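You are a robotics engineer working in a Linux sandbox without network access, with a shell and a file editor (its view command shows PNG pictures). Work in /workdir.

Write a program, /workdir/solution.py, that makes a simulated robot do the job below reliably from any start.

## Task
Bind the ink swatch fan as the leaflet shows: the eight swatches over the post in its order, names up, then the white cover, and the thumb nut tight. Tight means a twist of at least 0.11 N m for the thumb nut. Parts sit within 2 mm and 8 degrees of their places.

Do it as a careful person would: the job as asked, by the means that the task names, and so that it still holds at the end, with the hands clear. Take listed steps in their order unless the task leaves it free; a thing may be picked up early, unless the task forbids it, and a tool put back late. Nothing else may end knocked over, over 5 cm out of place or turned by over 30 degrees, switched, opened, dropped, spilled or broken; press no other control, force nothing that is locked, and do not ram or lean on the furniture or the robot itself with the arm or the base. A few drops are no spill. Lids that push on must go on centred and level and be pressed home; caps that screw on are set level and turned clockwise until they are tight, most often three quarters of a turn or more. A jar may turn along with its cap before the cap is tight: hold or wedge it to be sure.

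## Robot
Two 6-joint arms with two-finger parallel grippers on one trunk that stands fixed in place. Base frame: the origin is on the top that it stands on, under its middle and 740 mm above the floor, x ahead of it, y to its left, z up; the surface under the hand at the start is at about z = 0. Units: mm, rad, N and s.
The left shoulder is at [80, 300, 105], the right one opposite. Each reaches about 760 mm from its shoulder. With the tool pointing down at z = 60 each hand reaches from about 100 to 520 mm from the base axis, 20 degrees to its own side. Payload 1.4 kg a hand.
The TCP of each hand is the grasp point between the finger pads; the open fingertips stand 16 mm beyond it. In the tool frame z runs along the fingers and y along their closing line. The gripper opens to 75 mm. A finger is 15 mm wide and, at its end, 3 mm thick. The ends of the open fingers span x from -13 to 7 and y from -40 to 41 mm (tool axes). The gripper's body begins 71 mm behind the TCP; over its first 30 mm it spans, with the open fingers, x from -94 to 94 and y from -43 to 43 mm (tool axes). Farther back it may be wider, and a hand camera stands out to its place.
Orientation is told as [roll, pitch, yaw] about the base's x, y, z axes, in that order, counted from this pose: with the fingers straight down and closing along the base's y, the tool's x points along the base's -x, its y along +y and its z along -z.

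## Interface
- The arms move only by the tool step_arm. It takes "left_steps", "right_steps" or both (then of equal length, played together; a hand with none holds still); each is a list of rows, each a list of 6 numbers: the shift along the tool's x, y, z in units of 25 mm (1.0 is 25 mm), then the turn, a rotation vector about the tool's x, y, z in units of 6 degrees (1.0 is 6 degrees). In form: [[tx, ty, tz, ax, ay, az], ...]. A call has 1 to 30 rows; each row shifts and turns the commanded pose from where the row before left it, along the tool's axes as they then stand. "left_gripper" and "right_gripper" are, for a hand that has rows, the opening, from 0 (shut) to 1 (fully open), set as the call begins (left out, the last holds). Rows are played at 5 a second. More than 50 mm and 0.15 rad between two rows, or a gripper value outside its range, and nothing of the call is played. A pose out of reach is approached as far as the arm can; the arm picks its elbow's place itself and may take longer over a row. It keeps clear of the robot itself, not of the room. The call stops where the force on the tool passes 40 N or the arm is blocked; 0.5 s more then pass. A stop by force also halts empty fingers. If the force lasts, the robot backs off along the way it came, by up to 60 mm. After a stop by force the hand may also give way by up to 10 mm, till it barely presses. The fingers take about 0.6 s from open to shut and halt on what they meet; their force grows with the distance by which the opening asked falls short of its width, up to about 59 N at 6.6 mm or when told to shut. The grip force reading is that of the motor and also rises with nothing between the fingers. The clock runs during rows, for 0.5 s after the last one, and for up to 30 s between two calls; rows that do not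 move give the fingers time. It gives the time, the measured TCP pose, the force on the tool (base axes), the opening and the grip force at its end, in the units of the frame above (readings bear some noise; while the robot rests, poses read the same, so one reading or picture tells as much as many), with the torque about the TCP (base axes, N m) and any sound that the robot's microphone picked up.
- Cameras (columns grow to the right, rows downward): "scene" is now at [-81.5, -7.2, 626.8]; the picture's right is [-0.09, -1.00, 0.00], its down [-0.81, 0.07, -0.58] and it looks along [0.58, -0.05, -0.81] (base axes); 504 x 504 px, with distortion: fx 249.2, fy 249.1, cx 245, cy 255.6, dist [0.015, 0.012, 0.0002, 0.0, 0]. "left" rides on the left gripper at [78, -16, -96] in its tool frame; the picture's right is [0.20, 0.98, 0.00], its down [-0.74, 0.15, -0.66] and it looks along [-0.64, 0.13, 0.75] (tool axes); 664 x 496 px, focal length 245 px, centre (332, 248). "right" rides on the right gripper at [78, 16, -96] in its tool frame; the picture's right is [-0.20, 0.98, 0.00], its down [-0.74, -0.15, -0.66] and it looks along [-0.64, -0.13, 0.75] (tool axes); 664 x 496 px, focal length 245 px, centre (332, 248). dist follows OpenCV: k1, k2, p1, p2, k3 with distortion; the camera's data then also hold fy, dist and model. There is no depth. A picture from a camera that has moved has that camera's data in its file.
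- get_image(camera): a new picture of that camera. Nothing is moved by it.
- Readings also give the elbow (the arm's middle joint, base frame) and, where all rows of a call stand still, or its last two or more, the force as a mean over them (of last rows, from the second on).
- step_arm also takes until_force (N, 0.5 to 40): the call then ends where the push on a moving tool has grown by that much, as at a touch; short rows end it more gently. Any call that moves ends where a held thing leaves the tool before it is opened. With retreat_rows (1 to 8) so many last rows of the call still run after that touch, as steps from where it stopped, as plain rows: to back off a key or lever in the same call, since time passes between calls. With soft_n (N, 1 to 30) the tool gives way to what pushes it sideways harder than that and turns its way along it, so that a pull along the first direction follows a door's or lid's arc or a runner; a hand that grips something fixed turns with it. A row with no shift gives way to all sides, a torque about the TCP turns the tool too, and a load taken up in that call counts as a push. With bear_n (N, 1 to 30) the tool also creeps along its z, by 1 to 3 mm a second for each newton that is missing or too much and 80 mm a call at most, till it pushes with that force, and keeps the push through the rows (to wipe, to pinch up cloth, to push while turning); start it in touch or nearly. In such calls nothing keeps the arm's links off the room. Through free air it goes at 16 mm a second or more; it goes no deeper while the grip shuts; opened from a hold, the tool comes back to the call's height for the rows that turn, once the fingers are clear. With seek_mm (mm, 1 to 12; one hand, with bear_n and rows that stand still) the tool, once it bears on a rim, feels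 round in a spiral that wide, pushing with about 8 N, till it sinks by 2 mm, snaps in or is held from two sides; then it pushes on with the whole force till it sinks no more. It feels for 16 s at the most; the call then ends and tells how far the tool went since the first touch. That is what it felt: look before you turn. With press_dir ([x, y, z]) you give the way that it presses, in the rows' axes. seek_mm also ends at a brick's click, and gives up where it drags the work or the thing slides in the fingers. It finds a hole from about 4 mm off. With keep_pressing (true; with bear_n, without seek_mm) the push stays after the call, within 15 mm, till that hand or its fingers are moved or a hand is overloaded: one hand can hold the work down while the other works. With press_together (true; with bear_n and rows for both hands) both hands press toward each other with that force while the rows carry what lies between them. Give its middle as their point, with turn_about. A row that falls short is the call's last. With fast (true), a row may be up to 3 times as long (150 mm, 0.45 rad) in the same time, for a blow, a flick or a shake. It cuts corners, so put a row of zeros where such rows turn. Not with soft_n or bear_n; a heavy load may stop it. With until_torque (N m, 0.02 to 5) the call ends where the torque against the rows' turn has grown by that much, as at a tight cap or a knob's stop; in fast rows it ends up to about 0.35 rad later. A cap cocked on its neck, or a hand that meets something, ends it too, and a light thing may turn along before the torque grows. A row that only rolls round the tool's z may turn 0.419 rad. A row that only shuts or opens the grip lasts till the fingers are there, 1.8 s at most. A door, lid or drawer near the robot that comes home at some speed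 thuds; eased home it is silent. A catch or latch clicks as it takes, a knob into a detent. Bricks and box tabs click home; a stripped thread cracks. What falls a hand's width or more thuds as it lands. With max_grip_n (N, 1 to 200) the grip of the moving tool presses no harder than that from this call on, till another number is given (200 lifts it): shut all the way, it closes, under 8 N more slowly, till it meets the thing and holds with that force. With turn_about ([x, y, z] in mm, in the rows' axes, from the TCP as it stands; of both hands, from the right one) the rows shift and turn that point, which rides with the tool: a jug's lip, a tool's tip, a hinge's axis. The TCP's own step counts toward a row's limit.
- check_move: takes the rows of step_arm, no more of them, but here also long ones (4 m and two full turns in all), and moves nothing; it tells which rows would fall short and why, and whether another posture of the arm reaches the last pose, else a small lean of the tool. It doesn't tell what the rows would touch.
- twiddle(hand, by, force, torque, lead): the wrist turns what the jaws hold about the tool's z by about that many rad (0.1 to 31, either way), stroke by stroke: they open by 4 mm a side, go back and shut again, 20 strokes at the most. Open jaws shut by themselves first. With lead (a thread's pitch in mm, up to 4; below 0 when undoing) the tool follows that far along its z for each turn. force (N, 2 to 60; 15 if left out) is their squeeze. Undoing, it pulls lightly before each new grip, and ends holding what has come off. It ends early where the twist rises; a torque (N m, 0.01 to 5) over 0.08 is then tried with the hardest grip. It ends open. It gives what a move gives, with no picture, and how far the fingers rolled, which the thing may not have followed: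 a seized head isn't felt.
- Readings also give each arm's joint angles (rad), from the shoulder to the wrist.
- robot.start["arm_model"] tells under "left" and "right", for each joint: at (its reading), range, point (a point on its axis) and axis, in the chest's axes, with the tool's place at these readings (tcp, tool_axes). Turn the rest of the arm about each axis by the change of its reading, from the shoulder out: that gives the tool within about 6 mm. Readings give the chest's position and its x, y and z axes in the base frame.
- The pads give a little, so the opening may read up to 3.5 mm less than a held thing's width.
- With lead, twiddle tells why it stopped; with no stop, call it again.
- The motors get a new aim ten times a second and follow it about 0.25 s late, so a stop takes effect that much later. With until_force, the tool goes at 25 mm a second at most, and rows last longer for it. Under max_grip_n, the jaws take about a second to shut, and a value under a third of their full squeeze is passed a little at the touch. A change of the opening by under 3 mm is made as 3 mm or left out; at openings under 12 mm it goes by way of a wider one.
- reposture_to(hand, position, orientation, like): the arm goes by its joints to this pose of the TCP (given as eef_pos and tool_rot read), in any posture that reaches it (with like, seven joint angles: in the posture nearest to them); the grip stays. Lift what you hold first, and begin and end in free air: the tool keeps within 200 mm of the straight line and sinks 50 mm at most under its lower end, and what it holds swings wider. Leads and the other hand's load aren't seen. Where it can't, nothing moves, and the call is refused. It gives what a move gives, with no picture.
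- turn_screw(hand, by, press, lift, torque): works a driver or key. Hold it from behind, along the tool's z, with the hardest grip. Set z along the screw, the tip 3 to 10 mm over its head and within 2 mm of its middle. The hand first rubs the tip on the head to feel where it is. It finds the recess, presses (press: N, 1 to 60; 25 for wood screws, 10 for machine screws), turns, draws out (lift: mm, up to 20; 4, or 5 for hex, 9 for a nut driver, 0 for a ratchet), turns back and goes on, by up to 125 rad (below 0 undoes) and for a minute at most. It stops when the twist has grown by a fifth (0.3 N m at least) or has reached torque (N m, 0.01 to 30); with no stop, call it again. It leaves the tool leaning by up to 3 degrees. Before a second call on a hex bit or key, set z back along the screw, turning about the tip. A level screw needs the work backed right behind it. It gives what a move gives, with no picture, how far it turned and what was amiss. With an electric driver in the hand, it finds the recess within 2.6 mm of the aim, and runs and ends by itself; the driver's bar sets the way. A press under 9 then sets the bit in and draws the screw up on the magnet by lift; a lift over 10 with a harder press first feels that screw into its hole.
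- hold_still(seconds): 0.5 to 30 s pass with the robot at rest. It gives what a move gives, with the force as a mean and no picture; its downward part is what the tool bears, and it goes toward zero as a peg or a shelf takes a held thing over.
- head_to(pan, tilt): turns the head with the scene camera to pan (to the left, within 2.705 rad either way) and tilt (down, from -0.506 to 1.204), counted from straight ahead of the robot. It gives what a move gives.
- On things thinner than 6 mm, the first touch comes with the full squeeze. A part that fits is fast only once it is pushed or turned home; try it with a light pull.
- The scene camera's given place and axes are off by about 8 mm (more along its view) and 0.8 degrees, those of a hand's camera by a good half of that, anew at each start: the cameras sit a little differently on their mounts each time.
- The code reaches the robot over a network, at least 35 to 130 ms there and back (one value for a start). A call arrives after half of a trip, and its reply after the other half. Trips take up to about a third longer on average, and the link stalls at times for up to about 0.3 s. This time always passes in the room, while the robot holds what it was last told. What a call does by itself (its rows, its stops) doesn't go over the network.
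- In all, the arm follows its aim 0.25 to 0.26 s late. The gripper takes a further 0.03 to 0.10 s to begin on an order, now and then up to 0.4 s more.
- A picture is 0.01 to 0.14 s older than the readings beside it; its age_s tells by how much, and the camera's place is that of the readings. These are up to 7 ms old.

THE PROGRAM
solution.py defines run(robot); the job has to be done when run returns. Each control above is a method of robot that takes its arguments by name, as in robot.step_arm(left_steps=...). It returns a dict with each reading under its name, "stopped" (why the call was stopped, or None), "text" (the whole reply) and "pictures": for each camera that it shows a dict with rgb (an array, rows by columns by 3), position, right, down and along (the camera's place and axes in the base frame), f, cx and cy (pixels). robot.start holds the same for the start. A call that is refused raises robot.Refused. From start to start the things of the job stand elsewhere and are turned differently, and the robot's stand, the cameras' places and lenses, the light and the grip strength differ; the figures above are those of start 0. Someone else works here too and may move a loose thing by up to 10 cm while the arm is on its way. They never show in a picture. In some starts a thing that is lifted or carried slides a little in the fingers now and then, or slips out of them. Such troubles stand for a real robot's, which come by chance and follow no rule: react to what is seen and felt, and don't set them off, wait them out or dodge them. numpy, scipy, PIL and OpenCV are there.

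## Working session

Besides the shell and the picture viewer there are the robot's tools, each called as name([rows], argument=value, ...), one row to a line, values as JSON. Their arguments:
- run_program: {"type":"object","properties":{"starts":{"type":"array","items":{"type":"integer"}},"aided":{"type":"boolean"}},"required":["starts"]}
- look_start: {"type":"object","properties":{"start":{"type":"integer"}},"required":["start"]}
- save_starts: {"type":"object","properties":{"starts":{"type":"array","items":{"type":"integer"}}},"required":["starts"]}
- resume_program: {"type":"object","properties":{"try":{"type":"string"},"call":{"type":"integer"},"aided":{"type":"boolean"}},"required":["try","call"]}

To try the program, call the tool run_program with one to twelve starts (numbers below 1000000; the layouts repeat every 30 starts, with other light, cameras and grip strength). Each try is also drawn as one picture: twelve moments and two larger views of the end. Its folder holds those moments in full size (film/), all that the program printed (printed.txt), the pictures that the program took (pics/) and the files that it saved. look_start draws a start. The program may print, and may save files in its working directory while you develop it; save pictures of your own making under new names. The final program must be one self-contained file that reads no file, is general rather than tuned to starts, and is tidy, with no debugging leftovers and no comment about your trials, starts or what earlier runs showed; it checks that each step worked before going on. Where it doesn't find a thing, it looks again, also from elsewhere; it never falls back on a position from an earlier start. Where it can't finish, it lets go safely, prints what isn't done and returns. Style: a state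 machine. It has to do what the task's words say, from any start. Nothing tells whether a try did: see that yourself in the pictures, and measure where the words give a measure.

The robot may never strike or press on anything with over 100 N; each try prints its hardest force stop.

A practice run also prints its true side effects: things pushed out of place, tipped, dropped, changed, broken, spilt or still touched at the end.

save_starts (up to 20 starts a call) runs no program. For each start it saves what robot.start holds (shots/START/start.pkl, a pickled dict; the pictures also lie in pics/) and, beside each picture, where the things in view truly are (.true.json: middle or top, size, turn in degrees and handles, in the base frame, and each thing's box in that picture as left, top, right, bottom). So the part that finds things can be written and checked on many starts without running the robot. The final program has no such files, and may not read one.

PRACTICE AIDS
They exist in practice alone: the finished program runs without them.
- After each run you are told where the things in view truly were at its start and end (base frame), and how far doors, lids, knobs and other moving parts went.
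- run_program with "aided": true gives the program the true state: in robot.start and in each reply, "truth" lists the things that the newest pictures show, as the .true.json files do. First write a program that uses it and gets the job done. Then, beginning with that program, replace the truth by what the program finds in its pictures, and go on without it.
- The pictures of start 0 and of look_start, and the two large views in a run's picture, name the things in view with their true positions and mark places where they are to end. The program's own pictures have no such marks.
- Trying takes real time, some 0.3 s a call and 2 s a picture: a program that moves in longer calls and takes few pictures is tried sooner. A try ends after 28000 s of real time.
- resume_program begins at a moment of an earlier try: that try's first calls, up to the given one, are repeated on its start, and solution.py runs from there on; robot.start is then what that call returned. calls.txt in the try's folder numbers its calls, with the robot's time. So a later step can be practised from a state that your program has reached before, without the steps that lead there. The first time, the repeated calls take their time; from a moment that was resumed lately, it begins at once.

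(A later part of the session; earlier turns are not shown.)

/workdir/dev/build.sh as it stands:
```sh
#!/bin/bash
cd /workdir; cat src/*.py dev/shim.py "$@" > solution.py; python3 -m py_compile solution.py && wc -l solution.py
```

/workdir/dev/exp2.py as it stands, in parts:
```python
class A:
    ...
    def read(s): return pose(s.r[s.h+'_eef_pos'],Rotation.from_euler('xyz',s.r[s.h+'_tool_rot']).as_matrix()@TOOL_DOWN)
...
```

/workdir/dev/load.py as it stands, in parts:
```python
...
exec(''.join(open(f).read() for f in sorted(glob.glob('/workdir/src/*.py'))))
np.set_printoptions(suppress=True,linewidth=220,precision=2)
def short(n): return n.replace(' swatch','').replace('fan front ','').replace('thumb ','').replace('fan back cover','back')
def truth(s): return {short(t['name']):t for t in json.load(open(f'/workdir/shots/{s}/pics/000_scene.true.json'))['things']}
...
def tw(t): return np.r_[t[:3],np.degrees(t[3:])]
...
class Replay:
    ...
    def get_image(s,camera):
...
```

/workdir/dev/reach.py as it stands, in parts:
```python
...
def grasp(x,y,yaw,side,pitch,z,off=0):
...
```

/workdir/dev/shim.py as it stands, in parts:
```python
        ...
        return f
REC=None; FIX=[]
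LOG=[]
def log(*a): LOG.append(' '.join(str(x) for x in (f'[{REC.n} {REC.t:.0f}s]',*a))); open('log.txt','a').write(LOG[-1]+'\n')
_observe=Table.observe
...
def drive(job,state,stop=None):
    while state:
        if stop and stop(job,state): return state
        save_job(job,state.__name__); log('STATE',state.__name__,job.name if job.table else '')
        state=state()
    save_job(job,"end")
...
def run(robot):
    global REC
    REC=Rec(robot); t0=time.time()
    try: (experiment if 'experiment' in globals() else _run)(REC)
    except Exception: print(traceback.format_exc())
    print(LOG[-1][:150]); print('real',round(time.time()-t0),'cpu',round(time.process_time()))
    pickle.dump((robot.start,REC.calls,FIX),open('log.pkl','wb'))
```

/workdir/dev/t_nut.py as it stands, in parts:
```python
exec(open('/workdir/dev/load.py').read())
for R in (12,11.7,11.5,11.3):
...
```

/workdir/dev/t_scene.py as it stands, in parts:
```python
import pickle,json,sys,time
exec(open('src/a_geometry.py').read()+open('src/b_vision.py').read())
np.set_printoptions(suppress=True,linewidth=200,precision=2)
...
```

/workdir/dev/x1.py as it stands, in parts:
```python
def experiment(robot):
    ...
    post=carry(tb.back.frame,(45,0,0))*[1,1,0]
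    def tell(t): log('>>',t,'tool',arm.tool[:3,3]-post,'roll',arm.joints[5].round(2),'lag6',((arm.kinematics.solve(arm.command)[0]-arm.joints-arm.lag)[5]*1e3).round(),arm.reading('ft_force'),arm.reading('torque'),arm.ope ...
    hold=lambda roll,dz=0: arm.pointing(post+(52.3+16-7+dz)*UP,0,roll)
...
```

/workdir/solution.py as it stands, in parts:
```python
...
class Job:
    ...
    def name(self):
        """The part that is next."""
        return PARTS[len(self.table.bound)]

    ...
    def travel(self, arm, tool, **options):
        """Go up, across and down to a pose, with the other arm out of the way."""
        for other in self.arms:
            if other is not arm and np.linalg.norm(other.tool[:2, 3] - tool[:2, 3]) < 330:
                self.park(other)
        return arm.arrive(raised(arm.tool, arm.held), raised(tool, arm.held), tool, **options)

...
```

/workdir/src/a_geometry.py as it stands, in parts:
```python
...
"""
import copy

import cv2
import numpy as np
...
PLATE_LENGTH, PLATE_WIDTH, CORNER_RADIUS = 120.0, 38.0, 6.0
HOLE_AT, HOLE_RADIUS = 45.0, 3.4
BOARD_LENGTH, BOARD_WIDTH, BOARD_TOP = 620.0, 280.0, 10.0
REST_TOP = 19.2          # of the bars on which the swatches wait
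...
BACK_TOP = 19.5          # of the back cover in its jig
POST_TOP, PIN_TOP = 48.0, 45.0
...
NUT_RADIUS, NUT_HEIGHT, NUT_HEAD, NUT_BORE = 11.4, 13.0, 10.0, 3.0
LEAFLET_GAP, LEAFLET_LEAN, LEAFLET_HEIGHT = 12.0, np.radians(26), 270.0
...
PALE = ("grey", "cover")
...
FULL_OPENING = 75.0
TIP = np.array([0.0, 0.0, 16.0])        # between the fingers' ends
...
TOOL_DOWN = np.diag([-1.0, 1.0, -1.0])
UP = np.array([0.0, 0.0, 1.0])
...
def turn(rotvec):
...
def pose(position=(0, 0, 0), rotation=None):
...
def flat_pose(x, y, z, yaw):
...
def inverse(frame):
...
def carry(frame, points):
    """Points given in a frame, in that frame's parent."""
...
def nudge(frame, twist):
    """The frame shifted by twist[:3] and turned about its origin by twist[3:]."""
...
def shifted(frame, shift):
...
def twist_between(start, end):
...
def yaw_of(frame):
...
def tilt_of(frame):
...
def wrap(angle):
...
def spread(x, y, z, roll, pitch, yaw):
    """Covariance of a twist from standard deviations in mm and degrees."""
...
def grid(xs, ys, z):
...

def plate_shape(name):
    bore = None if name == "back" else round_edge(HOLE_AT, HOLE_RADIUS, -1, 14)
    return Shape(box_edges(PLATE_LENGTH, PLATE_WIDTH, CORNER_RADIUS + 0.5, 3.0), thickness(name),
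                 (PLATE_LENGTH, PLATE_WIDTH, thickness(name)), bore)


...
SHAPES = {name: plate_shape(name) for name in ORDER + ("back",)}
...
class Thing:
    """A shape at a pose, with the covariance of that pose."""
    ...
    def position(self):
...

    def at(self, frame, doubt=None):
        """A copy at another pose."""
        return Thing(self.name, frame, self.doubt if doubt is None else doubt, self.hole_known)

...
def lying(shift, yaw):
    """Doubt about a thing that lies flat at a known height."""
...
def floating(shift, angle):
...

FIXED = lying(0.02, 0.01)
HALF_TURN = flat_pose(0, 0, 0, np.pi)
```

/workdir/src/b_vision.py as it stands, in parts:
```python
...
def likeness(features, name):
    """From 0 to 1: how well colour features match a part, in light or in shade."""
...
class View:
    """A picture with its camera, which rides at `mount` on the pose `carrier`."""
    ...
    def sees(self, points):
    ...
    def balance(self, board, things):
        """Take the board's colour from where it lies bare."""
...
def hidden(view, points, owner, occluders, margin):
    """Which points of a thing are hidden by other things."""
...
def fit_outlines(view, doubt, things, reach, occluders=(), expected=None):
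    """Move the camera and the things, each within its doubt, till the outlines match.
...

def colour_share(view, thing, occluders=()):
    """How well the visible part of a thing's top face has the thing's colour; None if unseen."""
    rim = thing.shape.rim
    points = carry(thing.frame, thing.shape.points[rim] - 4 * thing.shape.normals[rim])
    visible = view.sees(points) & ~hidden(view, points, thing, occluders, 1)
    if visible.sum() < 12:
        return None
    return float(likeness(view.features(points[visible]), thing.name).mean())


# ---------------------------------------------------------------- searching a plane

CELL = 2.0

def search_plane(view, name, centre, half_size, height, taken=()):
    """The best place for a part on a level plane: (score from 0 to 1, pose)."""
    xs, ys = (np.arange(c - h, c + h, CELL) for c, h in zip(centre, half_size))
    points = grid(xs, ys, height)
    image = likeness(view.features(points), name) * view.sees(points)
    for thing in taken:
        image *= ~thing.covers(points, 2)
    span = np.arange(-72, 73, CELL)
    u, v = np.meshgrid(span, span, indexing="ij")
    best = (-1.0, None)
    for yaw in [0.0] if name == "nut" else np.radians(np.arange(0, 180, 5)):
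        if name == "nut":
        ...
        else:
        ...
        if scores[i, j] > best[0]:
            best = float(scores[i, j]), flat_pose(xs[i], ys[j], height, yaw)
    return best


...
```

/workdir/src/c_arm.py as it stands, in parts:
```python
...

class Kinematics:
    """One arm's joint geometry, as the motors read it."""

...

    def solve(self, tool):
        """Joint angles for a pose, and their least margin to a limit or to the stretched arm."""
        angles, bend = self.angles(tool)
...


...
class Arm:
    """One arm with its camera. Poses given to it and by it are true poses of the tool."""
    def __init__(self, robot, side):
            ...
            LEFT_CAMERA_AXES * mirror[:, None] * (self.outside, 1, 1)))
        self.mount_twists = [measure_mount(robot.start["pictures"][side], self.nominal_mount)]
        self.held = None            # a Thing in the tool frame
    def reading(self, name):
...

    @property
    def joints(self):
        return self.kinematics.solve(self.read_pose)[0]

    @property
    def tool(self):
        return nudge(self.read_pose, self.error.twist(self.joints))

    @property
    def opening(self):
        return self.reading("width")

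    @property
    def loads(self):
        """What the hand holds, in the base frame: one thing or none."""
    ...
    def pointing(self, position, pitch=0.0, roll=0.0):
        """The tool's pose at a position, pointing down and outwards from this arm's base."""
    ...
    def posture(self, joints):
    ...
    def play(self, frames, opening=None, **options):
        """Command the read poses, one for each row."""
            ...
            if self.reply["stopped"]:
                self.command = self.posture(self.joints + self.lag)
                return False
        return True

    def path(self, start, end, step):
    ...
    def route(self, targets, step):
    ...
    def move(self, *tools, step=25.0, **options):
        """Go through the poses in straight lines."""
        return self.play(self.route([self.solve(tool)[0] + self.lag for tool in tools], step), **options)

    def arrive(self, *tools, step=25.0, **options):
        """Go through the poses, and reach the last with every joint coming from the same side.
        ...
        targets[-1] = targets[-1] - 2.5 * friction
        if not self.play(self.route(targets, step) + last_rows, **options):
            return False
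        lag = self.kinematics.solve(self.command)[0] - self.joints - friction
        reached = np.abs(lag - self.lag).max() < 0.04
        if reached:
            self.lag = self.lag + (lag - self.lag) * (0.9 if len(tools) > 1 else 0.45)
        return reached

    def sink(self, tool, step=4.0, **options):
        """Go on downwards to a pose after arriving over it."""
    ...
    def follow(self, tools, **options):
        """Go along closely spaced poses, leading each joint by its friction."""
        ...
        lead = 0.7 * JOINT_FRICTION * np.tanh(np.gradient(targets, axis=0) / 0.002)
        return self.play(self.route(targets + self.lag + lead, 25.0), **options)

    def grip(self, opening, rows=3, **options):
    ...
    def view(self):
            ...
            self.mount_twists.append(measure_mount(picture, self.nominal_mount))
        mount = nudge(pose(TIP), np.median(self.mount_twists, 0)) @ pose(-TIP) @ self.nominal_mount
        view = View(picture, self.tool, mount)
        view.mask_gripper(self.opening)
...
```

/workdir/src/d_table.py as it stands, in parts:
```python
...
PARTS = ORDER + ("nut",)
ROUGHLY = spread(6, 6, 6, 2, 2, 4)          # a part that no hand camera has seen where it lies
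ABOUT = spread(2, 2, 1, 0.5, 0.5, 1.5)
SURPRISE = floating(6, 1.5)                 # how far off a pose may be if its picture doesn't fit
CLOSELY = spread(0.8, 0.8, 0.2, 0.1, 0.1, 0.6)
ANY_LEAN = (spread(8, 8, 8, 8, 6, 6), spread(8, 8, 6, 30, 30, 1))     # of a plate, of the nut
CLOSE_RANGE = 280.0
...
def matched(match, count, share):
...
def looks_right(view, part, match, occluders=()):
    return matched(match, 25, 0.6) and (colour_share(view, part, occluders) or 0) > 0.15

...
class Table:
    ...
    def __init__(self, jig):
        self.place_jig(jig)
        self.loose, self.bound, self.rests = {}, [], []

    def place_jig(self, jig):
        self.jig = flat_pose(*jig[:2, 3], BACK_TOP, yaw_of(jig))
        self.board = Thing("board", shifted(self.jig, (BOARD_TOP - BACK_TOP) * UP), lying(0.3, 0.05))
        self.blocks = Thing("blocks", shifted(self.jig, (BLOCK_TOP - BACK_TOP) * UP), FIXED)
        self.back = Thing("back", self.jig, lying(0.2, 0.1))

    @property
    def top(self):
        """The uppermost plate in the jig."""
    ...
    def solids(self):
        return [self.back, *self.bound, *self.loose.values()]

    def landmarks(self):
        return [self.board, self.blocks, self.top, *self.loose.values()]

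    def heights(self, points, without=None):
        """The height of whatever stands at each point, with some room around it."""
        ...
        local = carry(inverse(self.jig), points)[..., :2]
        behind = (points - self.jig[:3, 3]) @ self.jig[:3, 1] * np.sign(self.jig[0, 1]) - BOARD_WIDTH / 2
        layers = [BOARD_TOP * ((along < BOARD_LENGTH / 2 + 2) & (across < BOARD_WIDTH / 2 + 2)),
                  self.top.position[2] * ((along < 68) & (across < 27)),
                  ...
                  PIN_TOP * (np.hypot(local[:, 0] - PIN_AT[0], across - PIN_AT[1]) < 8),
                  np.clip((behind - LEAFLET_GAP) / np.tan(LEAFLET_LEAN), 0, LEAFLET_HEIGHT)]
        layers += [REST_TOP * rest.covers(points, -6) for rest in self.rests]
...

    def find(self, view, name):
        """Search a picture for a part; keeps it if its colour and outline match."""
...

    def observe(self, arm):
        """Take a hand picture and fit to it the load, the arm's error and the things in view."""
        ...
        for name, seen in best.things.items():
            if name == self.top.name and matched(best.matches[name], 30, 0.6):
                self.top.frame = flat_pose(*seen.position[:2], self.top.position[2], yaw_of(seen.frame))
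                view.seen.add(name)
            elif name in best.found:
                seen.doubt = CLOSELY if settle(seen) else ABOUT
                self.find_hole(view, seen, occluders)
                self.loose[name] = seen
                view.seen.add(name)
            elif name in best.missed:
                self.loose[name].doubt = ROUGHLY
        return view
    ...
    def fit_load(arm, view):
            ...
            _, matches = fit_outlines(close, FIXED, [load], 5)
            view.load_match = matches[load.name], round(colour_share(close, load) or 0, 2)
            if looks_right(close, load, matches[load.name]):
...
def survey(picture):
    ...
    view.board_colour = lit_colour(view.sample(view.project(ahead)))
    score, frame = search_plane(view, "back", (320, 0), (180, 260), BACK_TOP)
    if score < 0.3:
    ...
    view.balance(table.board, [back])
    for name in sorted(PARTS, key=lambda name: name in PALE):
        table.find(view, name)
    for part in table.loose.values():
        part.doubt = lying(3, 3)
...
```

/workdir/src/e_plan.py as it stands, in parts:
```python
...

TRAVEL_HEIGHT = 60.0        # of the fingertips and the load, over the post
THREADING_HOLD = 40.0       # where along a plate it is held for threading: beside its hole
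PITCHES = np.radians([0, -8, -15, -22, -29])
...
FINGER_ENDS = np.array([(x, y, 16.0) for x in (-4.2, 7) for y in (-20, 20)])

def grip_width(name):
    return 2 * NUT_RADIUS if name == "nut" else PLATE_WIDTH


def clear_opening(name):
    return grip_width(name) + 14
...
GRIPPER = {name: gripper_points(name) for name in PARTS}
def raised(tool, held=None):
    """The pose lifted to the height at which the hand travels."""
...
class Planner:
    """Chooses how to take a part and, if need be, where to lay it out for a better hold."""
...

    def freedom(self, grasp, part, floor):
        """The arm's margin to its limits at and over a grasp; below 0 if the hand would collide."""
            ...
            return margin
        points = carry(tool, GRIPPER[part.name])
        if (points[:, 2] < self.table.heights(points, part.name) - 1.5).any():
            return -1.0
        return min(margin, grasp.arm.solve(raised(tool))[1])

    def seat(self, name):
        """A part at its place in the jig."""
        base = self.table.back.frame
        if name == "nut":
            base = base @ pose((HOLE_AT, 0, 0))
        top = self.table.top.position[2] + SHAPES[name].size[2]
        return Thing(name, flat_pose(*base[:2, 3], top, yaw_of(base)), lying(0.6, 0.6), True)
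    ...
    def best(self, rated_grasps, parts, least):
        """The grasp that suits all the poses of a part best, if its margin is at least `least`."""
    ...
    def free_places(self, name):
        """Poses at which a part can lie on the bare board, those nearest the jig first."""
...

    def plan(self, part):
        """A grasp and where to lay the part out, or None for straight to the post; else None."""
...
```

View /workdir/view/t.png

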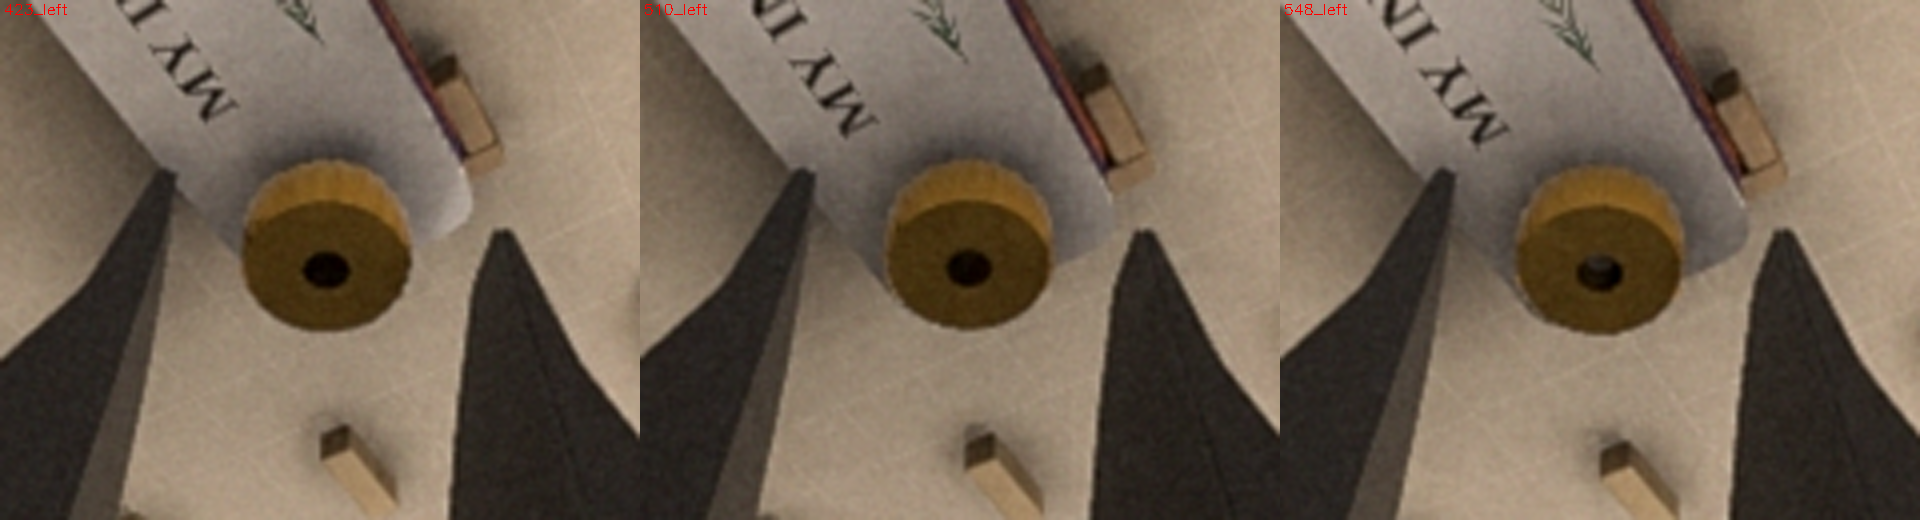

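```bash
cd /workdir; cat > src/f_job.py <<'E'


# ---------------------------------------------------------------- the job

GRIP_FORCE = 25.0
TURNING_FORCE = 35.0    # the pads slip on the nut at well over the twist asked for
TIGHT = 0.16            # N m beyond the wrist's friction; the task asks for 0.11
THREAD_PITCH = 1.0
PRESS_DEPTH = 3.0       # how far a command goes into a surface to keep a light push on it
MAX_ATTEMPTS, MAX_TOUCHES, MAX_STROKES = 12, 14, 30
HEAD_POSES = ((0.0, 0.95), (0.45, 0.95), (-0.45, 0.95), (0.0, 0.7))
LOOKOUTS = ((-30, -190), (40, -150), (30, 220), (-40, 160))     # from the jig
FAR_LOOKOUTS = ((-110, 0), (40, 0), (-90, -300), (70, -300), (70, 320), (-90, 320))


class Job:
    """A state machine: each state is a method that returns the next one, or None at the end."""

    def __init__(self, robot):
        self.robot = robot
        self.arms = [Arm(robot, "left"), Arm(robot, "right")]
        self.arm = self.arms[0]     # the one at work
        self.table = self.planner = self.grasp = self.place = None
        self.attempts = dict.fromkeys(PARTS, 0)
        self.strokes = []           # the wrist's twist as read along each stroke on the nut
        self.tight = False

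    @property
    def name(self):
        """The part that is next."""
        return PARTS[len(self.table.bound)]

    @property
    def part(self):
        return self.table.loose.get(self.name)

    def attempt(self):
        """Count another attempt at the next part; False when there have been too many."""
        self.attempts[self.name] += 1
        return self.attempts[self.name] <= MAX_ATTEMPTS

    def step(self, state):
        try:
            return state()
        except (Interrupted, self.robot.Refused) as reason:
            print(f"{state.__name__}: {reason}")
            if state == self.give_up:
                return self.report
            return self.recover if self.table and self.attempt() else self.give_up

    # ------------------------------------------------------------ moves and looks

    def travel(self, arm, tool, **options):
        """Go up, across and down to a pose, with the other arm out of the way."""
        for other in self.arms:
            if other is not arm and np.linalg.norm(other.tool[:2, 3] - tool[:2, 3]) < 330:
                self.park(other)
        self.arm = arm
        arm.arrive(raised(arm.tool, arm.held), raised(tool, arm.held), tool, **options)

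    def park(self, arm):
        home = pose((230, 440 * arm.outside, 140), TOOL_DOWN)
        if np.linalg.norm(arm.tool[:3, 3] - home[:3, 3]) > 30:
            arm.move(shifted(raised(arm.tool), 15 * UP), home, step=35)

    def look_at(self, point, variant=0):
        """Look at a point on the table with a hand camera; other variants look from elsewhere."""
        arm, tool = self.planner.lookout(point, variant)
        self.travel(arm, tool, opening=FULL_OPENING)
        return self.table.observe(arm)

    def look_from_above(self):
        for arm in self.arms:
            self.park(arm)
        return self.robot.get_image(camera="scene")["pictures"]["scene"]

    def check_load(self):
        """Look at the held part; interrupts the state if it is gone or can't be made out."""
        if not (self.arm.holds() and any("load" in self.table.observe(self.arm).seen for _ in range(2))):
            raise Interrupted(f"the {self.name} part isn't as it was in the fingers")

    def release(self):
        self.arm.grip(clear_opening(self.name))
        self.arm.held = None
        self.arm.move(raised(self.arm.tool))

    def on_post(self, bottom, aim=(0, 0, 0)):
        """The tool's pose that holds the load level around the post, its underside at a height."""
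        held, seat = self.arm.held, self.planner.seat(self.name).frame
        seat = shifted(seat, aim + (bottom + held.shape.size[2] - seat[2, 3]) * UP)
        if self.name == "nut":
            seat = flat_pose(*seat[:3, 3], yaw_of(self.arm.pointing(seat[:3, 3]) @ held.frame))
        return seat @ inverse(held.frame)

    def miss(self):
        """Where the load's hole opens, counted from the top of the post."""
        load = self.arm.loads[0]
        mouth = carry(load.frame, (HOLE_AT * (load.name != "nut"), 0, -load.shape.size[2]))
        return mouth - self.table.post

    # ------------------------------------------------------------ finding things

    def survey(self):
        """Map the table with the scene camera."""
        for pan, tilt in HEAD_POSES:
            self.robot.head_to(pan=pan, tilt=tilt)
            self.table = survey(self.look_from_above())
            if self.table:
                self.planner = Planner(self.table, self.arms)
                return self.calibrate
        return self.give_up

    def calibrate(self):
        """Look over the board with both hands, which shows how far their readings are off."""
        for offset in LOOKOUTS:
            self.table.find_missing(self.look_at(self.table.jig[:3, 3] + (*offset, 0)))
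        return self.locate

    def locate(self):
        """Make sure that a hand camera has seen the next part and which end has the hole."""
        if self.name in PALE:
            self.table.tell_pale_apart()
        for variant in range(3):
            if self.part is None or self.part.known:
                break
            self.look_at(self.part.position, variant)
        if self.part and self.part.known:
            return self.plan
        self.table.reject(self.name)
        return self.search

    def search(self):
        """Look for a part that isn't where it was: from above, then with the hands."""
        if not self.attempt():
            return self.give_up
        self.table.find_missing(self.table.scene_view(self.look_from_above()))
        for offset in LOOKOUTS + FAR_LOOKOUTS:
            if self.part:
                return self.locate
            self.table.find_missing(self.look_at(self.table.jig[:3, 3] + (*offset, 0)))
        self.table.rejected.clear()
        return self.locate

    # ------------------------------------------------------------ carrying

    def plan(self):
        """Choose a grasp, and a place to lay the part out if it can't go straight to the post."""
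        if not self.attempt():
            return self.give_up
        plan = self.planner.plan(self.part)
        if plan is None:
            self.part.doubt = ROUGHLY
            return self.locate
        self.grasp, self.place = plan
        log("plan", self.name, self.grasp.arm.side, round(np.degrees(self.grasp.pitch)), self.grasp.along, None if self.place is None else (self.place[:3, 3], round(np.degrees(yaw_of(self.place)))))
        return self.pick

    def pick(self):
        """Bring the fingers beside the part, shut them and lift it."""
        arm, planned = self.grasp.arm, self.part
        floor, normal = self.planner.floor(planned), planned.frame[:3, 2]
        self.travel(arm, shifted(self.grasp.tool(planned, floor), 22 * normal),
                    opening=clear_opening(self.name))
        for approach in range(5):
            seen = self.name in self.table.observe(arm).seen
            if not seen or np.abs(self.part.corners() - planned.corners()).max() > 10:
                arm.move(raised(arm.tool))
                return self.locate
            tool = self.grasp.tool(self.part, floor)
            miss = twist_between(arm.tool, shifted(tool, 5 * normal))
            if np.linalg.norm(miss[:3]) < 2.2 and np.linalg.norm(miss[3:]) < 0.015:
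                break
            arm.arrive(shifted(tool, 5 * normal))
        else:
            raise Interrupted(f"the hand doesn't get to the {self.name} part")
        on_floor = carry(tool, FINGER_ENDS)[:, 2].min() < floor + 0.5
        arm.sink(shifted(tool, -PRESS_DEPTH * on_floor * UP))
        arm.grip(0, rows=5, max_grip_n=GRIP_FORCE)
        log("grip", approach, arm.opening, arm.reading("grasp_force"), tw(twist_between(tool, arm.tool)))
        part = self.table.loose.pop(self.name)
        arm.held = part.at(inverse(arm.tool) @ part.frame)
        if arm.holds():
            arm.move(shifted(arm.tool, 25 * UP), step=10)
        self.check_load()
        log("in hand", arm.held.frame[:3, 3])
        return self.thread if self.place is None else self.lay_out

    def lay_out(self):
        """Lay the part down on the board, to take it again by a better hold."""
        arm = self.arm

        def tool():
            level = self.place @ inverse(arm.held.frame)
            return shifted(level, max(BOARD_TOP + 1 - carry(level, FINGER_ENDS)[:, 2].min(), 0) * UP)

        self.travel(arm, shifted(tool(), 12 * UP))
        self.check_load()
        arm.sink(tool())
        self.table.loose[self.name] = arm.held.at(self.place, ROUGHLY)
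        self.release()
        self.table.observe(arm)
        log("laid", self.part.known, tw(twist_between(self.place, self.part.frame)))
        return self.locate

    def recover(self):
        """After a stop or a slip: go on with what the hand still holds, or else look for it."""
        arm = self.arm
        if self.table.nut:
            arm.grip(clear_opening("nut"))
            arm.held = None
            arm.move(raised(arm.tool))
            return self.regrip
        if arm.holds():
            arm.move(raised(arm.tool, arm.held), step=10)
            if "load" in self.table.observe(arm).seen and self.place is None:
                return self.thread
            self.place = self.planner.place_for(arm)
            return self.give_up if self.place is None else self.lay_out
        near_post = arm.held and np.linalg.norm(self.miss()[:2]) < 30
        self.release()
        return self.confirm if near_post else self.locate

    # ------------------------------------------------------------ binding

    def thread(self):
        """Let the hole down on the post in light touches till it slips over."""
        arm, is_nut = self.arm, self.name == "nut"
        self.travel(arm, self.on_post(POST_TOP + 9))
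        self.check_load()
        bias = np.zeros(3)
        for touch in range(MAX_TOUCHES):
            sweep = 0.25 * np.sqrt(max(touch - 3, 0)) * np.array([np.cos(2.4 * touch), np.sin(2.4 * touch), 0])
            aim = bias + sweep
            if arm.solve(self.on_post(POST_TOP))[1] < 0:
                break
            for _ in range(3):
                arm.arrive(self.on_post(POST_TOP + 4, aim))
                if np.linalg.norm((self.miss() - aim)[:2]) < 1.0:
                    break
            arm.sink(self.on_post(POST_TOP - 7, aim), step=1)
            if -4 < self.miss()[2] < -1.5 and not is_nut:
                arm.sink(self.on_post(POST_TOP - 10, aim), step=1)
            self.check_load()
            miss, lean = self.miss(), tilt_of(arm.loads[0].frame)
            log("touch", miss, "aim", aim, round(np.degrees(lean), 1), arm.reading("ft_force"), arm.held.frame[:3, 3])
            if miss[2] < (-2 if is_nut else -3.5):
                if np.linalg.norm(miss[:2]) < 3 and (is_nut or lean < np.radians(3)):
                    return self.start_nut if is_nut else self.lower
            elif abs(miss[2]) < 2:
                # The part rests on the post, so its seen height tells how deep the camera misjudges it.
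                ray = self.table.post - arm.camera[:3, 3]
                bias += 0.6 * (np.clip(ray * miss[2] / ray[2], -2, 2) - bias)
        self.place = self.planner.place_for(arm)
        return self.give_up if self.place is None else self.lay_out

    def lower(self):
        """Guide the plate down between the pins and let it go just over the stack."""
        arm, stack = self.arm, self.table.top.position[2]
        low = self.on_post(stack)
        arm.sink(shifted(low, (stack + 1 - carry(low, FINGER_ENDS)[:, 2].min()) * UP), step=3)
        self.check_load()
        log("lowered", self.miss()[:2], tw(twist_between(self.planner.seat(self.name).frame, arm.loads[0].frame)), arm.reading("ft_force"))
        if tilt_of(arm.loads[0].frame) > np.radians(5):
            raise Interrupted(f"the {self.name} part is caught on a pin")
        self.release()
        return self.confirm

    def confirm(self):
        """See that the part lies at its place on the post."""
        seat = self.planner.seat(self.name)
        for variant in range(3):
            view = self.look_at(seat.position, variant) if variant else self.table.observe(self.arm)
            if self.table.accept(view, seat):
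                log("bound", tw(twist_between(self.table.jig, seat.frame)))
                return self.regrip if self.table.nut else self.locate
        return self.search

    def start_nut(self):
        """The nut has caught on the thread; from here on it is turned and never lifted."""
        nut = self.arm.loads[0]
        self.table.nut = nut.at(flat_pose(*self.table.post[:2], nut.position[2], 0), ON_POST)
        self.arm.held = None
        self.arm.grip(0, rows=1, max_grip_n=TURNING_FORCE)
        return self.turn_nut

    def turn_nut(self):
        """One clockwise stroke under a light push, cut short when the twist shows the nut tight."""
        arm, post = self.arm, self.table.post
        start = arm.tool
        room = wrap(yaw_of(start) - yaw_of(arm.pointing(post))) - self.planner.roll_range(arm)[0]
        angles = np.linspace(0, room, 2 + int(room / 0.125))
        idle = np.median(sum(self.strokes[:4], []) or [0.1])
        twists = []
        for section in np.array_split(angles, 1 + len(angles) // 7):
            arm.follow([pose(post - (PRESS_DEPTH + THREAD_PITCH * angle / (2 * np.pi)) * UP,
                             turn(-angle * UP)) @ shifted(start, -post) for angle in section])
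            twists.append(arm.reading("torque")[2])
            self.tight = sum(twist > idle + TIGHT for twist in twists) >= 2
            if self.tight:
                break
        log("stroke", round(room, 2), twists, arm.opening, arm.tool[:3, 3] - post, "idle", idle)
        self.strokes.append(twists)
        self.table.nut.frame = shifted(self.table.nut.frame, -THREAD_PITCH * room / (2 * np.pi) * UP)
        arm.grip(clear_opening("nut") + 8, rows=2)
        return self.regrip

    def regrip(self):
        """Turn the open hand back and look at the nut: it is done, or is taken for another stroke."""
        arm, nut = self.arm, self.table.nut
        last_roll = self.planner.roll_range(arm)[1]

        def around(roll, lift=0.0):
            return arm.pointing(nut.position + (TIP[2] - 6 + lift) * UP, 0, roll)

        if np.linalg.norm(arm.tool[:3, 3] - around(0)[:3, 3]) > 12:
            self.travel(arm, around(0, 20), opening=clear_opening("nut") + 8)
        roll = wrap(yaw_of(arm.tool) - yaw_of(around(0)))
        arm.follow([around(r, 3) for r in np.linspace(roll, last_roll, 3 + int((last_roll - roll) / 0.13))])
        arm.arrive(around(last_roll))
        seen = "nut" in self.table.observe(arm).seen
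        gap = nut.position[2] - NUT_HEIGHT - self.table.top.position[2]
        log("nut", seen, round(gap, 1), arm.tool[:3, 3] - around(last_roll)[:3, 3])
        if seen and self.tight and gap < 2:
            return self.finish
        self.tight = False
        if len(self.strokes) >= MAX_STROKES:
            return self.give_up
        arm.grip(0, rows=4, max_grip_n=TURNING_FORCE)
        if abs(arm.opening - grip_width("nut")) > 3:
            raise Interrupted("the nut isn't between the fingers")
        return self.turn_nut

    # ------------------------------------------------------------ ending

    def finish(self):
        for arm in self.arms:
            self.park(arm)
        return self.report

    def give_up(self):
        """Set down what is held, on whatever lies under it, and take the hands away."""
        arm = self.arm
        if arm.holds():
            corners = arm.loads[0].corners()
            drop = (corners[:, 2] - self.table.heights(corners)).min()
            arm.move(shifted(arm.tool, (3 - drop) * UP), step=5)
        arm.grip(FULL_OPENING)
        arm.held = None
        return self.finish

    def report(self):
        left = PARTS[len(self.table.bound):] if self.table else PARTS
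        if self.tight:
            print("The fan is bound and its nut is tight.")
        elif self.table and self.table.nut:
            print("Not done: the nut is on the post, but not known to be tight.")
        else:
            print("Not done: these parts are not on the post:", ", ".join(left))


def run(robot):
    job = Job(robot)
    state = job.survey
    while state:
        state = job.step(state)
E
python3 - <<'E'
def sub(f,a,b,c=1):
    s=open(f).read(); assert a in s,(f,a); open(f,'w').write(s.replace(a,b) if c==0 else s.replace(a,b,c))
# arm
f='src/c_arm.py'
sub(f,'''class Kinematics:''','''class Interrupted(Exception):
    """A step didn't go as meant."""


class Kinematics:''')
sub(f,'''                self.command = self.posture(self.joints + self.lag)
                return False
        return True
''','''                self.command = self.posture(self.joints + self.lag)
                raise Interrupted(self.reply["stopped"])
''')
sub(f,'''        return self.play(self.route([self.solve''','''        self.play(self.route([self.solve''')
sub(f,'''        if not self.play(self.route(targets, step) + last_rows, **options):
            return False
''','''        self.play(self.route(targets, step) + last_rows, **options)
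''')
sub(f,'''        reached = np.abs(lag - self.lag).max() < 0.04
        if reached:
''','''        if np.abs(lag - self.lag).max() < 0.04:
''')
sub(f,"        return reached\n","")
sub(f,"return self.play(","self.play(",0)
sub(f,'''    def solve(self, tool):
        """Joint angles that bring''','''    @property
    def mount(self):
        return nudge(pose(TIP), np.median(self.mount_twists, 0)) @ pose(-TIP) @ self.nominal_mount

    @property
    def camera(self):
        return self.tool @ self.mount

    def holds(self):
        """Whether the fingers stand as wide as the part that they have taken."""
        return self.held is not None and abs(self.opening - grip_width(self.held.name)) < 3

    def solve(self, tool):
        """Joint angles that bring''')
sub(f,'''        mount = nudge(pose(TIP), np.median(self.mount_twists, 0)) @ pose(-TIP) @ self.nominal_mount
        view = View(picture, self.tool, mount)''','''        view = View(picture, self.tool, self.mount)''')
sub(f,'''        return self.play(self.route(targets + self.lag + lead, 25.0), **options)'''.replace('return ',''),'''        self.play([self.posture(joints) for joints in self.thinned(targets + self.lag + lead)], **options)''') if 0 else None
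# geometry
f='src/a_geometry.py'
sub(f,'''def plate_shape(name):''','''def grip_width(name):
    return 2 * NUT_RADIUS if name == "nut" else PLATE_WIDTH


def plate_shape(name):''')
sub('src/e_plan.py','''def grip_width(name):
    return 2 * NUT_RADIUS if name == "nut" else PLATE_WIDTH


''','')
sub(f,'''    def at(self, frame''','''    @property
    def known(self):
        """Whether a hand camera has seen it where it lies, and which end has the hole."""
        return self.hole_known and self.doubt is not ROUGHLY

    def at(self, frame''')
sub(f,'''FIXED = lying(0.02, 0.01)
''','''FIXED = lying(0.02, 0.01)
CLOSELY = spread(0.8, 0.8, 0.2, 0.1, 0.1, 0.6)      # a part seen to lie level
ABOUT = spread(2, 2, 1, 0.5, 0.5, 1.5)
ROUGHLY = spread(6, 6, 6, 2, 2, 4)                  # a part that no hand camera has seen where it lies
''')
f='src/d_table.py'
sub(f,'''ROUGHLY = spread(6, 6, 6, 2, 2, 4)          # a part that no hand camera has seen where it lies
ABOUT = spread(2, 2, 1, 0.5, 0.5, 1.5)
''','')
sub(f,'''CLOSELY = spread(0.8, 0.8, 0.2, 0.1, 0.1, 0.6)
''','''ON_POST = spread(0.25, 0.25, 1, 0.2, 0.2, 0.1)
''')
sub(f,'''        self.loose, self.bound, self.rests = {}, [], []
''','''        self.loose, self.bound, self.rests = {}, [], []
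        self.nut = None         # once it is on the post
        self.rejected = []      # finds that a closer look didn't bear out
        self.lightness = {name: [] for name in PALE}
''')
sub(f,'''        self.back = Thing("back", self.jig, lying(0.2, 0.1))
''','''        self.back = Thing("back", self.jig, lying(0.2, 0.1))
        self.post = carry(self.jig, (HOLE_AT, 0, POST_TOP - BACK_TOP))
''')
sub(f,'''        return [self.back, *self.bound, *self.loose.values()]
''','''        return [self.back, *self.bound, *self.loose.values()] + [self.nut] * bool(self.nut)
''')
sub(f,'''        return [self.board, self.blocks, self.top, *self.loose.values()]
''','''        return [self.board, self.blocks, self.top, *self.loose.values()] + [self.nut] * bool(self.nut)

    def behind_board(self, points):
        """How far points lie beyond the board's far edge, where the leaflet stands."""
        return (points - self.jig[:3, 3]) @ self.jig[:3, 1] * np.sign(self.jig[0, 1]) - BOARD_WIDTH / 2
''')
sub(f,'''        behind = (points - self.jig[:3, 3]) @ self.jig[:3, 1] * np.sign(self.jig[0, 1]) - BOARD_WIDTH / 2
''','')
sub(f,'np.clip((behind - LEAFLET_GAP)','np.clip((self.behind_board(points) - LEAFLET_GAP)')
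s=open(f).read()
a=s.index("    def find(self, view, name):"); b=s.index("    def observe(self")
s=s[:a]+'''    def find_missing(self, view):
        """Search a picture for the parts that aren't bound and whose places aren't known."""
        for name in sorted(PARTS[len(self.bound):], key=lambda name: name in PALE):
            if name in self.loose and self.loose[name].doubt is not ROUGHLY:
                continue
            taken = [thing for thing in self.solids() if thing.name != name]
            taken += [thing for thing in self.rejected if thing.name == name]
            height = (BOARD_TOP if name == "nut" else REST_TOP) + SHAPES[name].size[2]
            points = grid(*(np.arange(middle + low, middle + high, CELL) for middle, (low, high)
                            in zip(self.jig[:2, 3], ((-270, 175), (-430, 430)))), height)
            score, frame = search_plane(view, name, points, taken)
            log("find", name, round(score, 2), frame[:2, 3])
            if score > 0.3:
                self.loose[name] = Thing(name, frame, ROUGHLY, hole_known=name == "nut")

    def reject(self, name):
        if name in self.loose:
            self.rejected.append(self.loose.pop(name))

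    def tell_pale_apart(self):
        """The cover is lighter than the grey swatch; swap them if close looks say otherwise."""
        grey, cover = (self.lightness[name] for name in PALE)
        if grey and cover and all(name in self.loose for name in PALE) and max(grey) > max(cover) + 0.05:
            places = [self.loose[name].frame for name in PALE]
            for name, frame in zip(PALE, places[::-1]):
                self.loose[name] = Thing(name, frame, ROUGHLY)
            self.lightness = dict(zip(PALE, (cover, grey)))

    def scene_view(self, picture):
        """A later scene picture, lined up on the board."""
        view = View(picture)
        view.balance(self.board, self.solids())
        fit_outlines(view, floating(8, 0.8), [self.board.at(self.board.frame)], 8, self.solids())
        return view

    def accept(self, view, seat):
        """Count a part as bound if a picture shows it at its place."""
        is_nut = seat.name == "nut"
        seen = seat.at(shifted(seat.frame, 5 * is_nut * UP), ON_POST if is_nut else lying(1, 1))
        _, matches = fit_outlines(view, FIXED, [seen], 5)
        shift, turned = np.split(twist_between(seat.frame, seen.frame), 2)
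        rival = 0 if is_nut else colour_share(view, self.top) or 0
        log("accept", matches, colour_share(view, seen), rival, shift, np.degrees(turned))
        if not (looks_right(view, seen, matches[seat.name]) and colour_share(view, seen) > 0.7 * rival
                and np.linalg.norm(shift[:2]) < 2.5 and abs(turned[2]) < np.radians(4)):
            return False
        if is_nut:
            self.nut = seen
        else:
            seat.frame = flat_pose(*seen.position[:2], seat.position[2], yaw_of(seen.frame))
            self.bound.append(seat)
        return True

'''+s[b:]
s=s.replace('''            if name == self.top.name and matched(best.matches[name], 30, 0.6):
                self.top.frame = flat_pose(*seen.position[:2], self.top.position[2], yaw_of(seen.frame))
                view.seen.add(name)
''','''            if self.nut and name == "nut" and looks_right(view, seen, best.matches[name]):
                self.nut.frame = flat_pose(*self.post[:2], seen.position[2], 0)
                view.seen.add(name)
''')
s=s.replace('''                self.loose[name] = seen
''','''                self.loose[name] = seen
                if name in PALE:
                    self.lightness[name].append(lightness(view, seen, occluders))
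''')
s=s.replace('''    score, frame = search_plane(view, "back", (320, 0), (180, 260), BACK_TOP)''','''    score, frame = search_plane(view, "back", grid(np.arange(140, 500, CELL), np.arange(-260, 260, CELL), BACK_TOP))''')
s=s.replace('''    for name in sorted(PARTS, key=lambda name: name in PALE):
        table.find(view, name)
''','''    table.find_missing(view)
''')
open(f,'w').write(s)
f='src/b_vision.py'
sub(f,'''def search_plane(view, name, centre, half_size, height, taken=()):
    """The best place for a part on a level plane: (score from 0 to 1, pose)."""
    xs, ys = (np.arange(c - h, c + h, CELL) for c, h in zip(centre, half_size))
    points = grid(xs, ys, height)
''','''def search_plane(view, name, points, taken=()):
    """The best place for a part on a level grid of points: (score from 0 to 1, pose)."""
''')
sub(f,"flat_pose(xs[i], ys[j], height, yaw)","flat_pose(*points[i, j], yaw)")
s=open(f).read()
a=s.index("def colour_share("); b=s.index("# ---------------------------------------------------------------- searching a plane")
s=s[:a]+'''def face_features(view, thing, occluders):
    """Colour features of the visible part of a thing's top face."""
    rim = thing.shape.rim
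    points = carry(thing.frame, thing.shape.points[rim] - 4 * thing.shape.normals[rim])
    return view.features(points)[view.sees(points) & ~hidden(view, points, thing, occluders, 1)]


def colour_share(view, thing, occluders=()):
    """From 0 to 1: how well a thing's top face shows the thing's colour."""
    features = face_features(view, thing, occluders)
    return float(likeness(features, thing.name).mean()) if len(features) >= 12 else 0.0


def lightness(view, thing, occluders):
    """The log brightness of a thing's top face against the board's, shadows aside."""
    return np.percentile(face_features(view, thing, occluders)[:, 0], 75)


'''+s[b:]
open(f,'w').write(s)
f='src/d_table.py'
sub(f,"(colour_share(view, part, occluders) or 0)","colour_share(view, part, occluders)")
sub(f,"colour_share(view, self.top) or 0","colour_share(view, self.top)")
sub(f,"round(colour_share(close, load) or 0, 2)","round(colour_share(close, load), 2)")
f='src/e_plan.py'
sub(f,'TRAVEL_HEIGHT = 60.0','TRAVEL_HEIGHT = 63.0')
sub(f,'''        base = self.table.back.frame
        if name == "nut":
            base = base @ pose((HOLE_AT, 0, 0))
''','''        base = self.table.jig @ pose((HOLE_AT * (name == "nut"), 0, 0))
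''')
sub(f,'''    def freedom(self''','''    def clear(self, tool, name):
        """Whether the hand touches nothing at a pose, but for the named part."""
        points = carry(tool, GRIPPER[name])
        return (points[:, 2] > self.table.heights(points, name) - 1.5).all()

    def lookout(self, point, variant):
        """An arm and a pose from which its camera sees a point; each variant gives another view."""
        options = []
        for arm in self.arms:
            for back, pitch in itertools.product((0, 50, 100), PITCHES):
                over = arm.pointing(np.r_[point[:2], (105, 80, 130)[variant]], pitch, (0, 0.9, -0.9)[variant])
                tool = shifted(over, back * arm.pointing(point)[:3, 0])
                score = min(arm.solve(tool)[1], 0.2) + 0.2 * pitch - 0.001 * back
                options.append((score + 1e-5 * arm.outside * point[1] - (not self.clear(tool, "red")), arm, tool))
        return max(options, key=lambda option: option[0])[1:]

    def roll_range(self, arm):
        """The least and the greatest roll that an upright hand can take at the nut."""
        def furthest(rolls):
            free = [arm.solve(arm.pointing(self.table.post + 15 * UP, 0, roll))[1] > 0.08 for roll in rolls]
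            return rolls[max(np.argmin(free + [False]) - 1, 0)]

        return [furthest(side * np.arange(0.6, 1.85, 0.1)) for side in (-1, 1)]

    def freedom(self''')
sub(f,'''        points = carry(tool, GRIPPER[part.name])
        if (points[:, 2] < self.table.heights(points, part.name) - 1.5).any():
            return -1.0
''','''        if not self.clear(tool, part.name):
            return -1.0
''')
sub(f,'''    def plan(self, part):''','''    def place_for(self, arm):
        """A free place where an arm can lay down its load as it holds it, or None."""
        for place in self.free_places(arm.held.name):
            tool = place @ inverse(arm.held.frame)
            if arm.solve(tool)[1] > 0.1 and self.clear(shifted(tool, 5 * UP), arm.held.name):
                return place
        return None

    def plan(self, part):''')
sub('src/a_geometry.py','import copy\n','import copy\nimport itertools\n')
sub('dev/shim.py','state=state()','state=job.step(state)')
sub('dev/shim.py',"job.name if job.table else ''","job.name if job.table else ''")
sub('dev/shim.py',"REC=None; FIX=[]","REC=None; FIX=[]\n_print=print\ndef print(*a): _print(*a); log('PRINT',*a)")
sub('dev/shim.py',"    print(LOG[-1][:150]); print('real',","    _print('real',")
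sub('dev/load.py',"np.set_printoptions","def log(*a): pass\nnp.set_printoptions")
E
sed -n '/def follow/,/def grip/p' src/c_arm.py; cat > dev/t_survey.py <<'E'
exec(open('/workdir/dev/load.py').read())
for s in map(int,sys.argv[1:]) if sys.argv[1:] else range(30):
    tb=survey(start(s)['pictures']['scene']); T=truth(s); off=tb.jig[:2,3]-T['back']['centre'][:2]
    e={n:np.linalg.norm(t.position[:2]-off-T[n]['centre'][:2]).round(1) for n,t in tb.loose.items()}
    print(s,off.round(0),'missing',[n for n in PARTS if n not in e],'maxerr',max(e,key=e.get),max(e.values()))
E
python3 dev/t_survey.py | paste - - - 
```

```text
    def follow(self, tools, **options):
        """Go along closely spaced poses, leading each joint by its friction."""
        targets = np.array([self.solve(tool)[0] for tool in tools])
        lead = 0.7 * JOINT_FRICTION * np.tanh(np.gradient(targets, axis=0) / 0.002)
        self.play(self.route(targets + self.lag + lead, 25.0), **options)

    def grip(self, opening, rows=3, **options):
0 [-4.  5.] missing [] maxerr cover 566.3	1 [6. 7.] missing [] maxerr brown 3.2	2 [-2. -1.] missing [] maxerr purple 2.0
3 [  9. -12.] missing [] maxerr grey 2.8	4 [11. -7.] missing [] maxerr nut 3.9	5 [7. 0.] missing [] maxerr purple 7.3
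6 [  6. -10.] missing [] maxerr purple 4.7	7 [ 7. -2.] missing [] maxerr purple 2.7	8 [7. 8.] missing [] maxerr nut 10.7
9 [ 7. -7.] missing [] maxerr red 3.6	10 [7. 9.] missing [] maxerr purple 6.5	11 [ -3. -12.] missing [] maxerr purple 3.1
12 [ -3. -11.] missing [] maxerr cover 6.1	13 [5. 6.] missing [] maxerr red 3.3	14 [15. -1.] missing [] maxerr nut 4.5
15 [14.  2.] missing [] maxerr nut 9.8	16 [-1.  5.] missing [] maxerr nut 4.7	17 [ 1. -5.] missing [] maxerr nut 9.6
18 [ -0. -11.] missing [] maxerr purple 6.1	19 [ 7. -2.] missing [] maxerr nut 4.1	20 [ 5. 10.] missing [] maxerr brown 2.7
21 [-10.  -1.] missing [] maxerr orange 2.9	22 [ 9. -7.] missing [] maxerr blue 3.3	23 [-9.  3.] missing [] maxerr brown 3.1
24 [  7. -23.] missing [] maxerr blue 4.1	25 [-6.  5.] missing [] maxerr brown 4.2	26 [ 2. -0.] missing [] maxerr purple 5.1
27 [14.  5.] missing [] maxerr nut 6.6	28 [-4.  2.] missing [] maxerr purple 7.2	29 [ 7. -2.] missing [] maxerr nut 2.9
```

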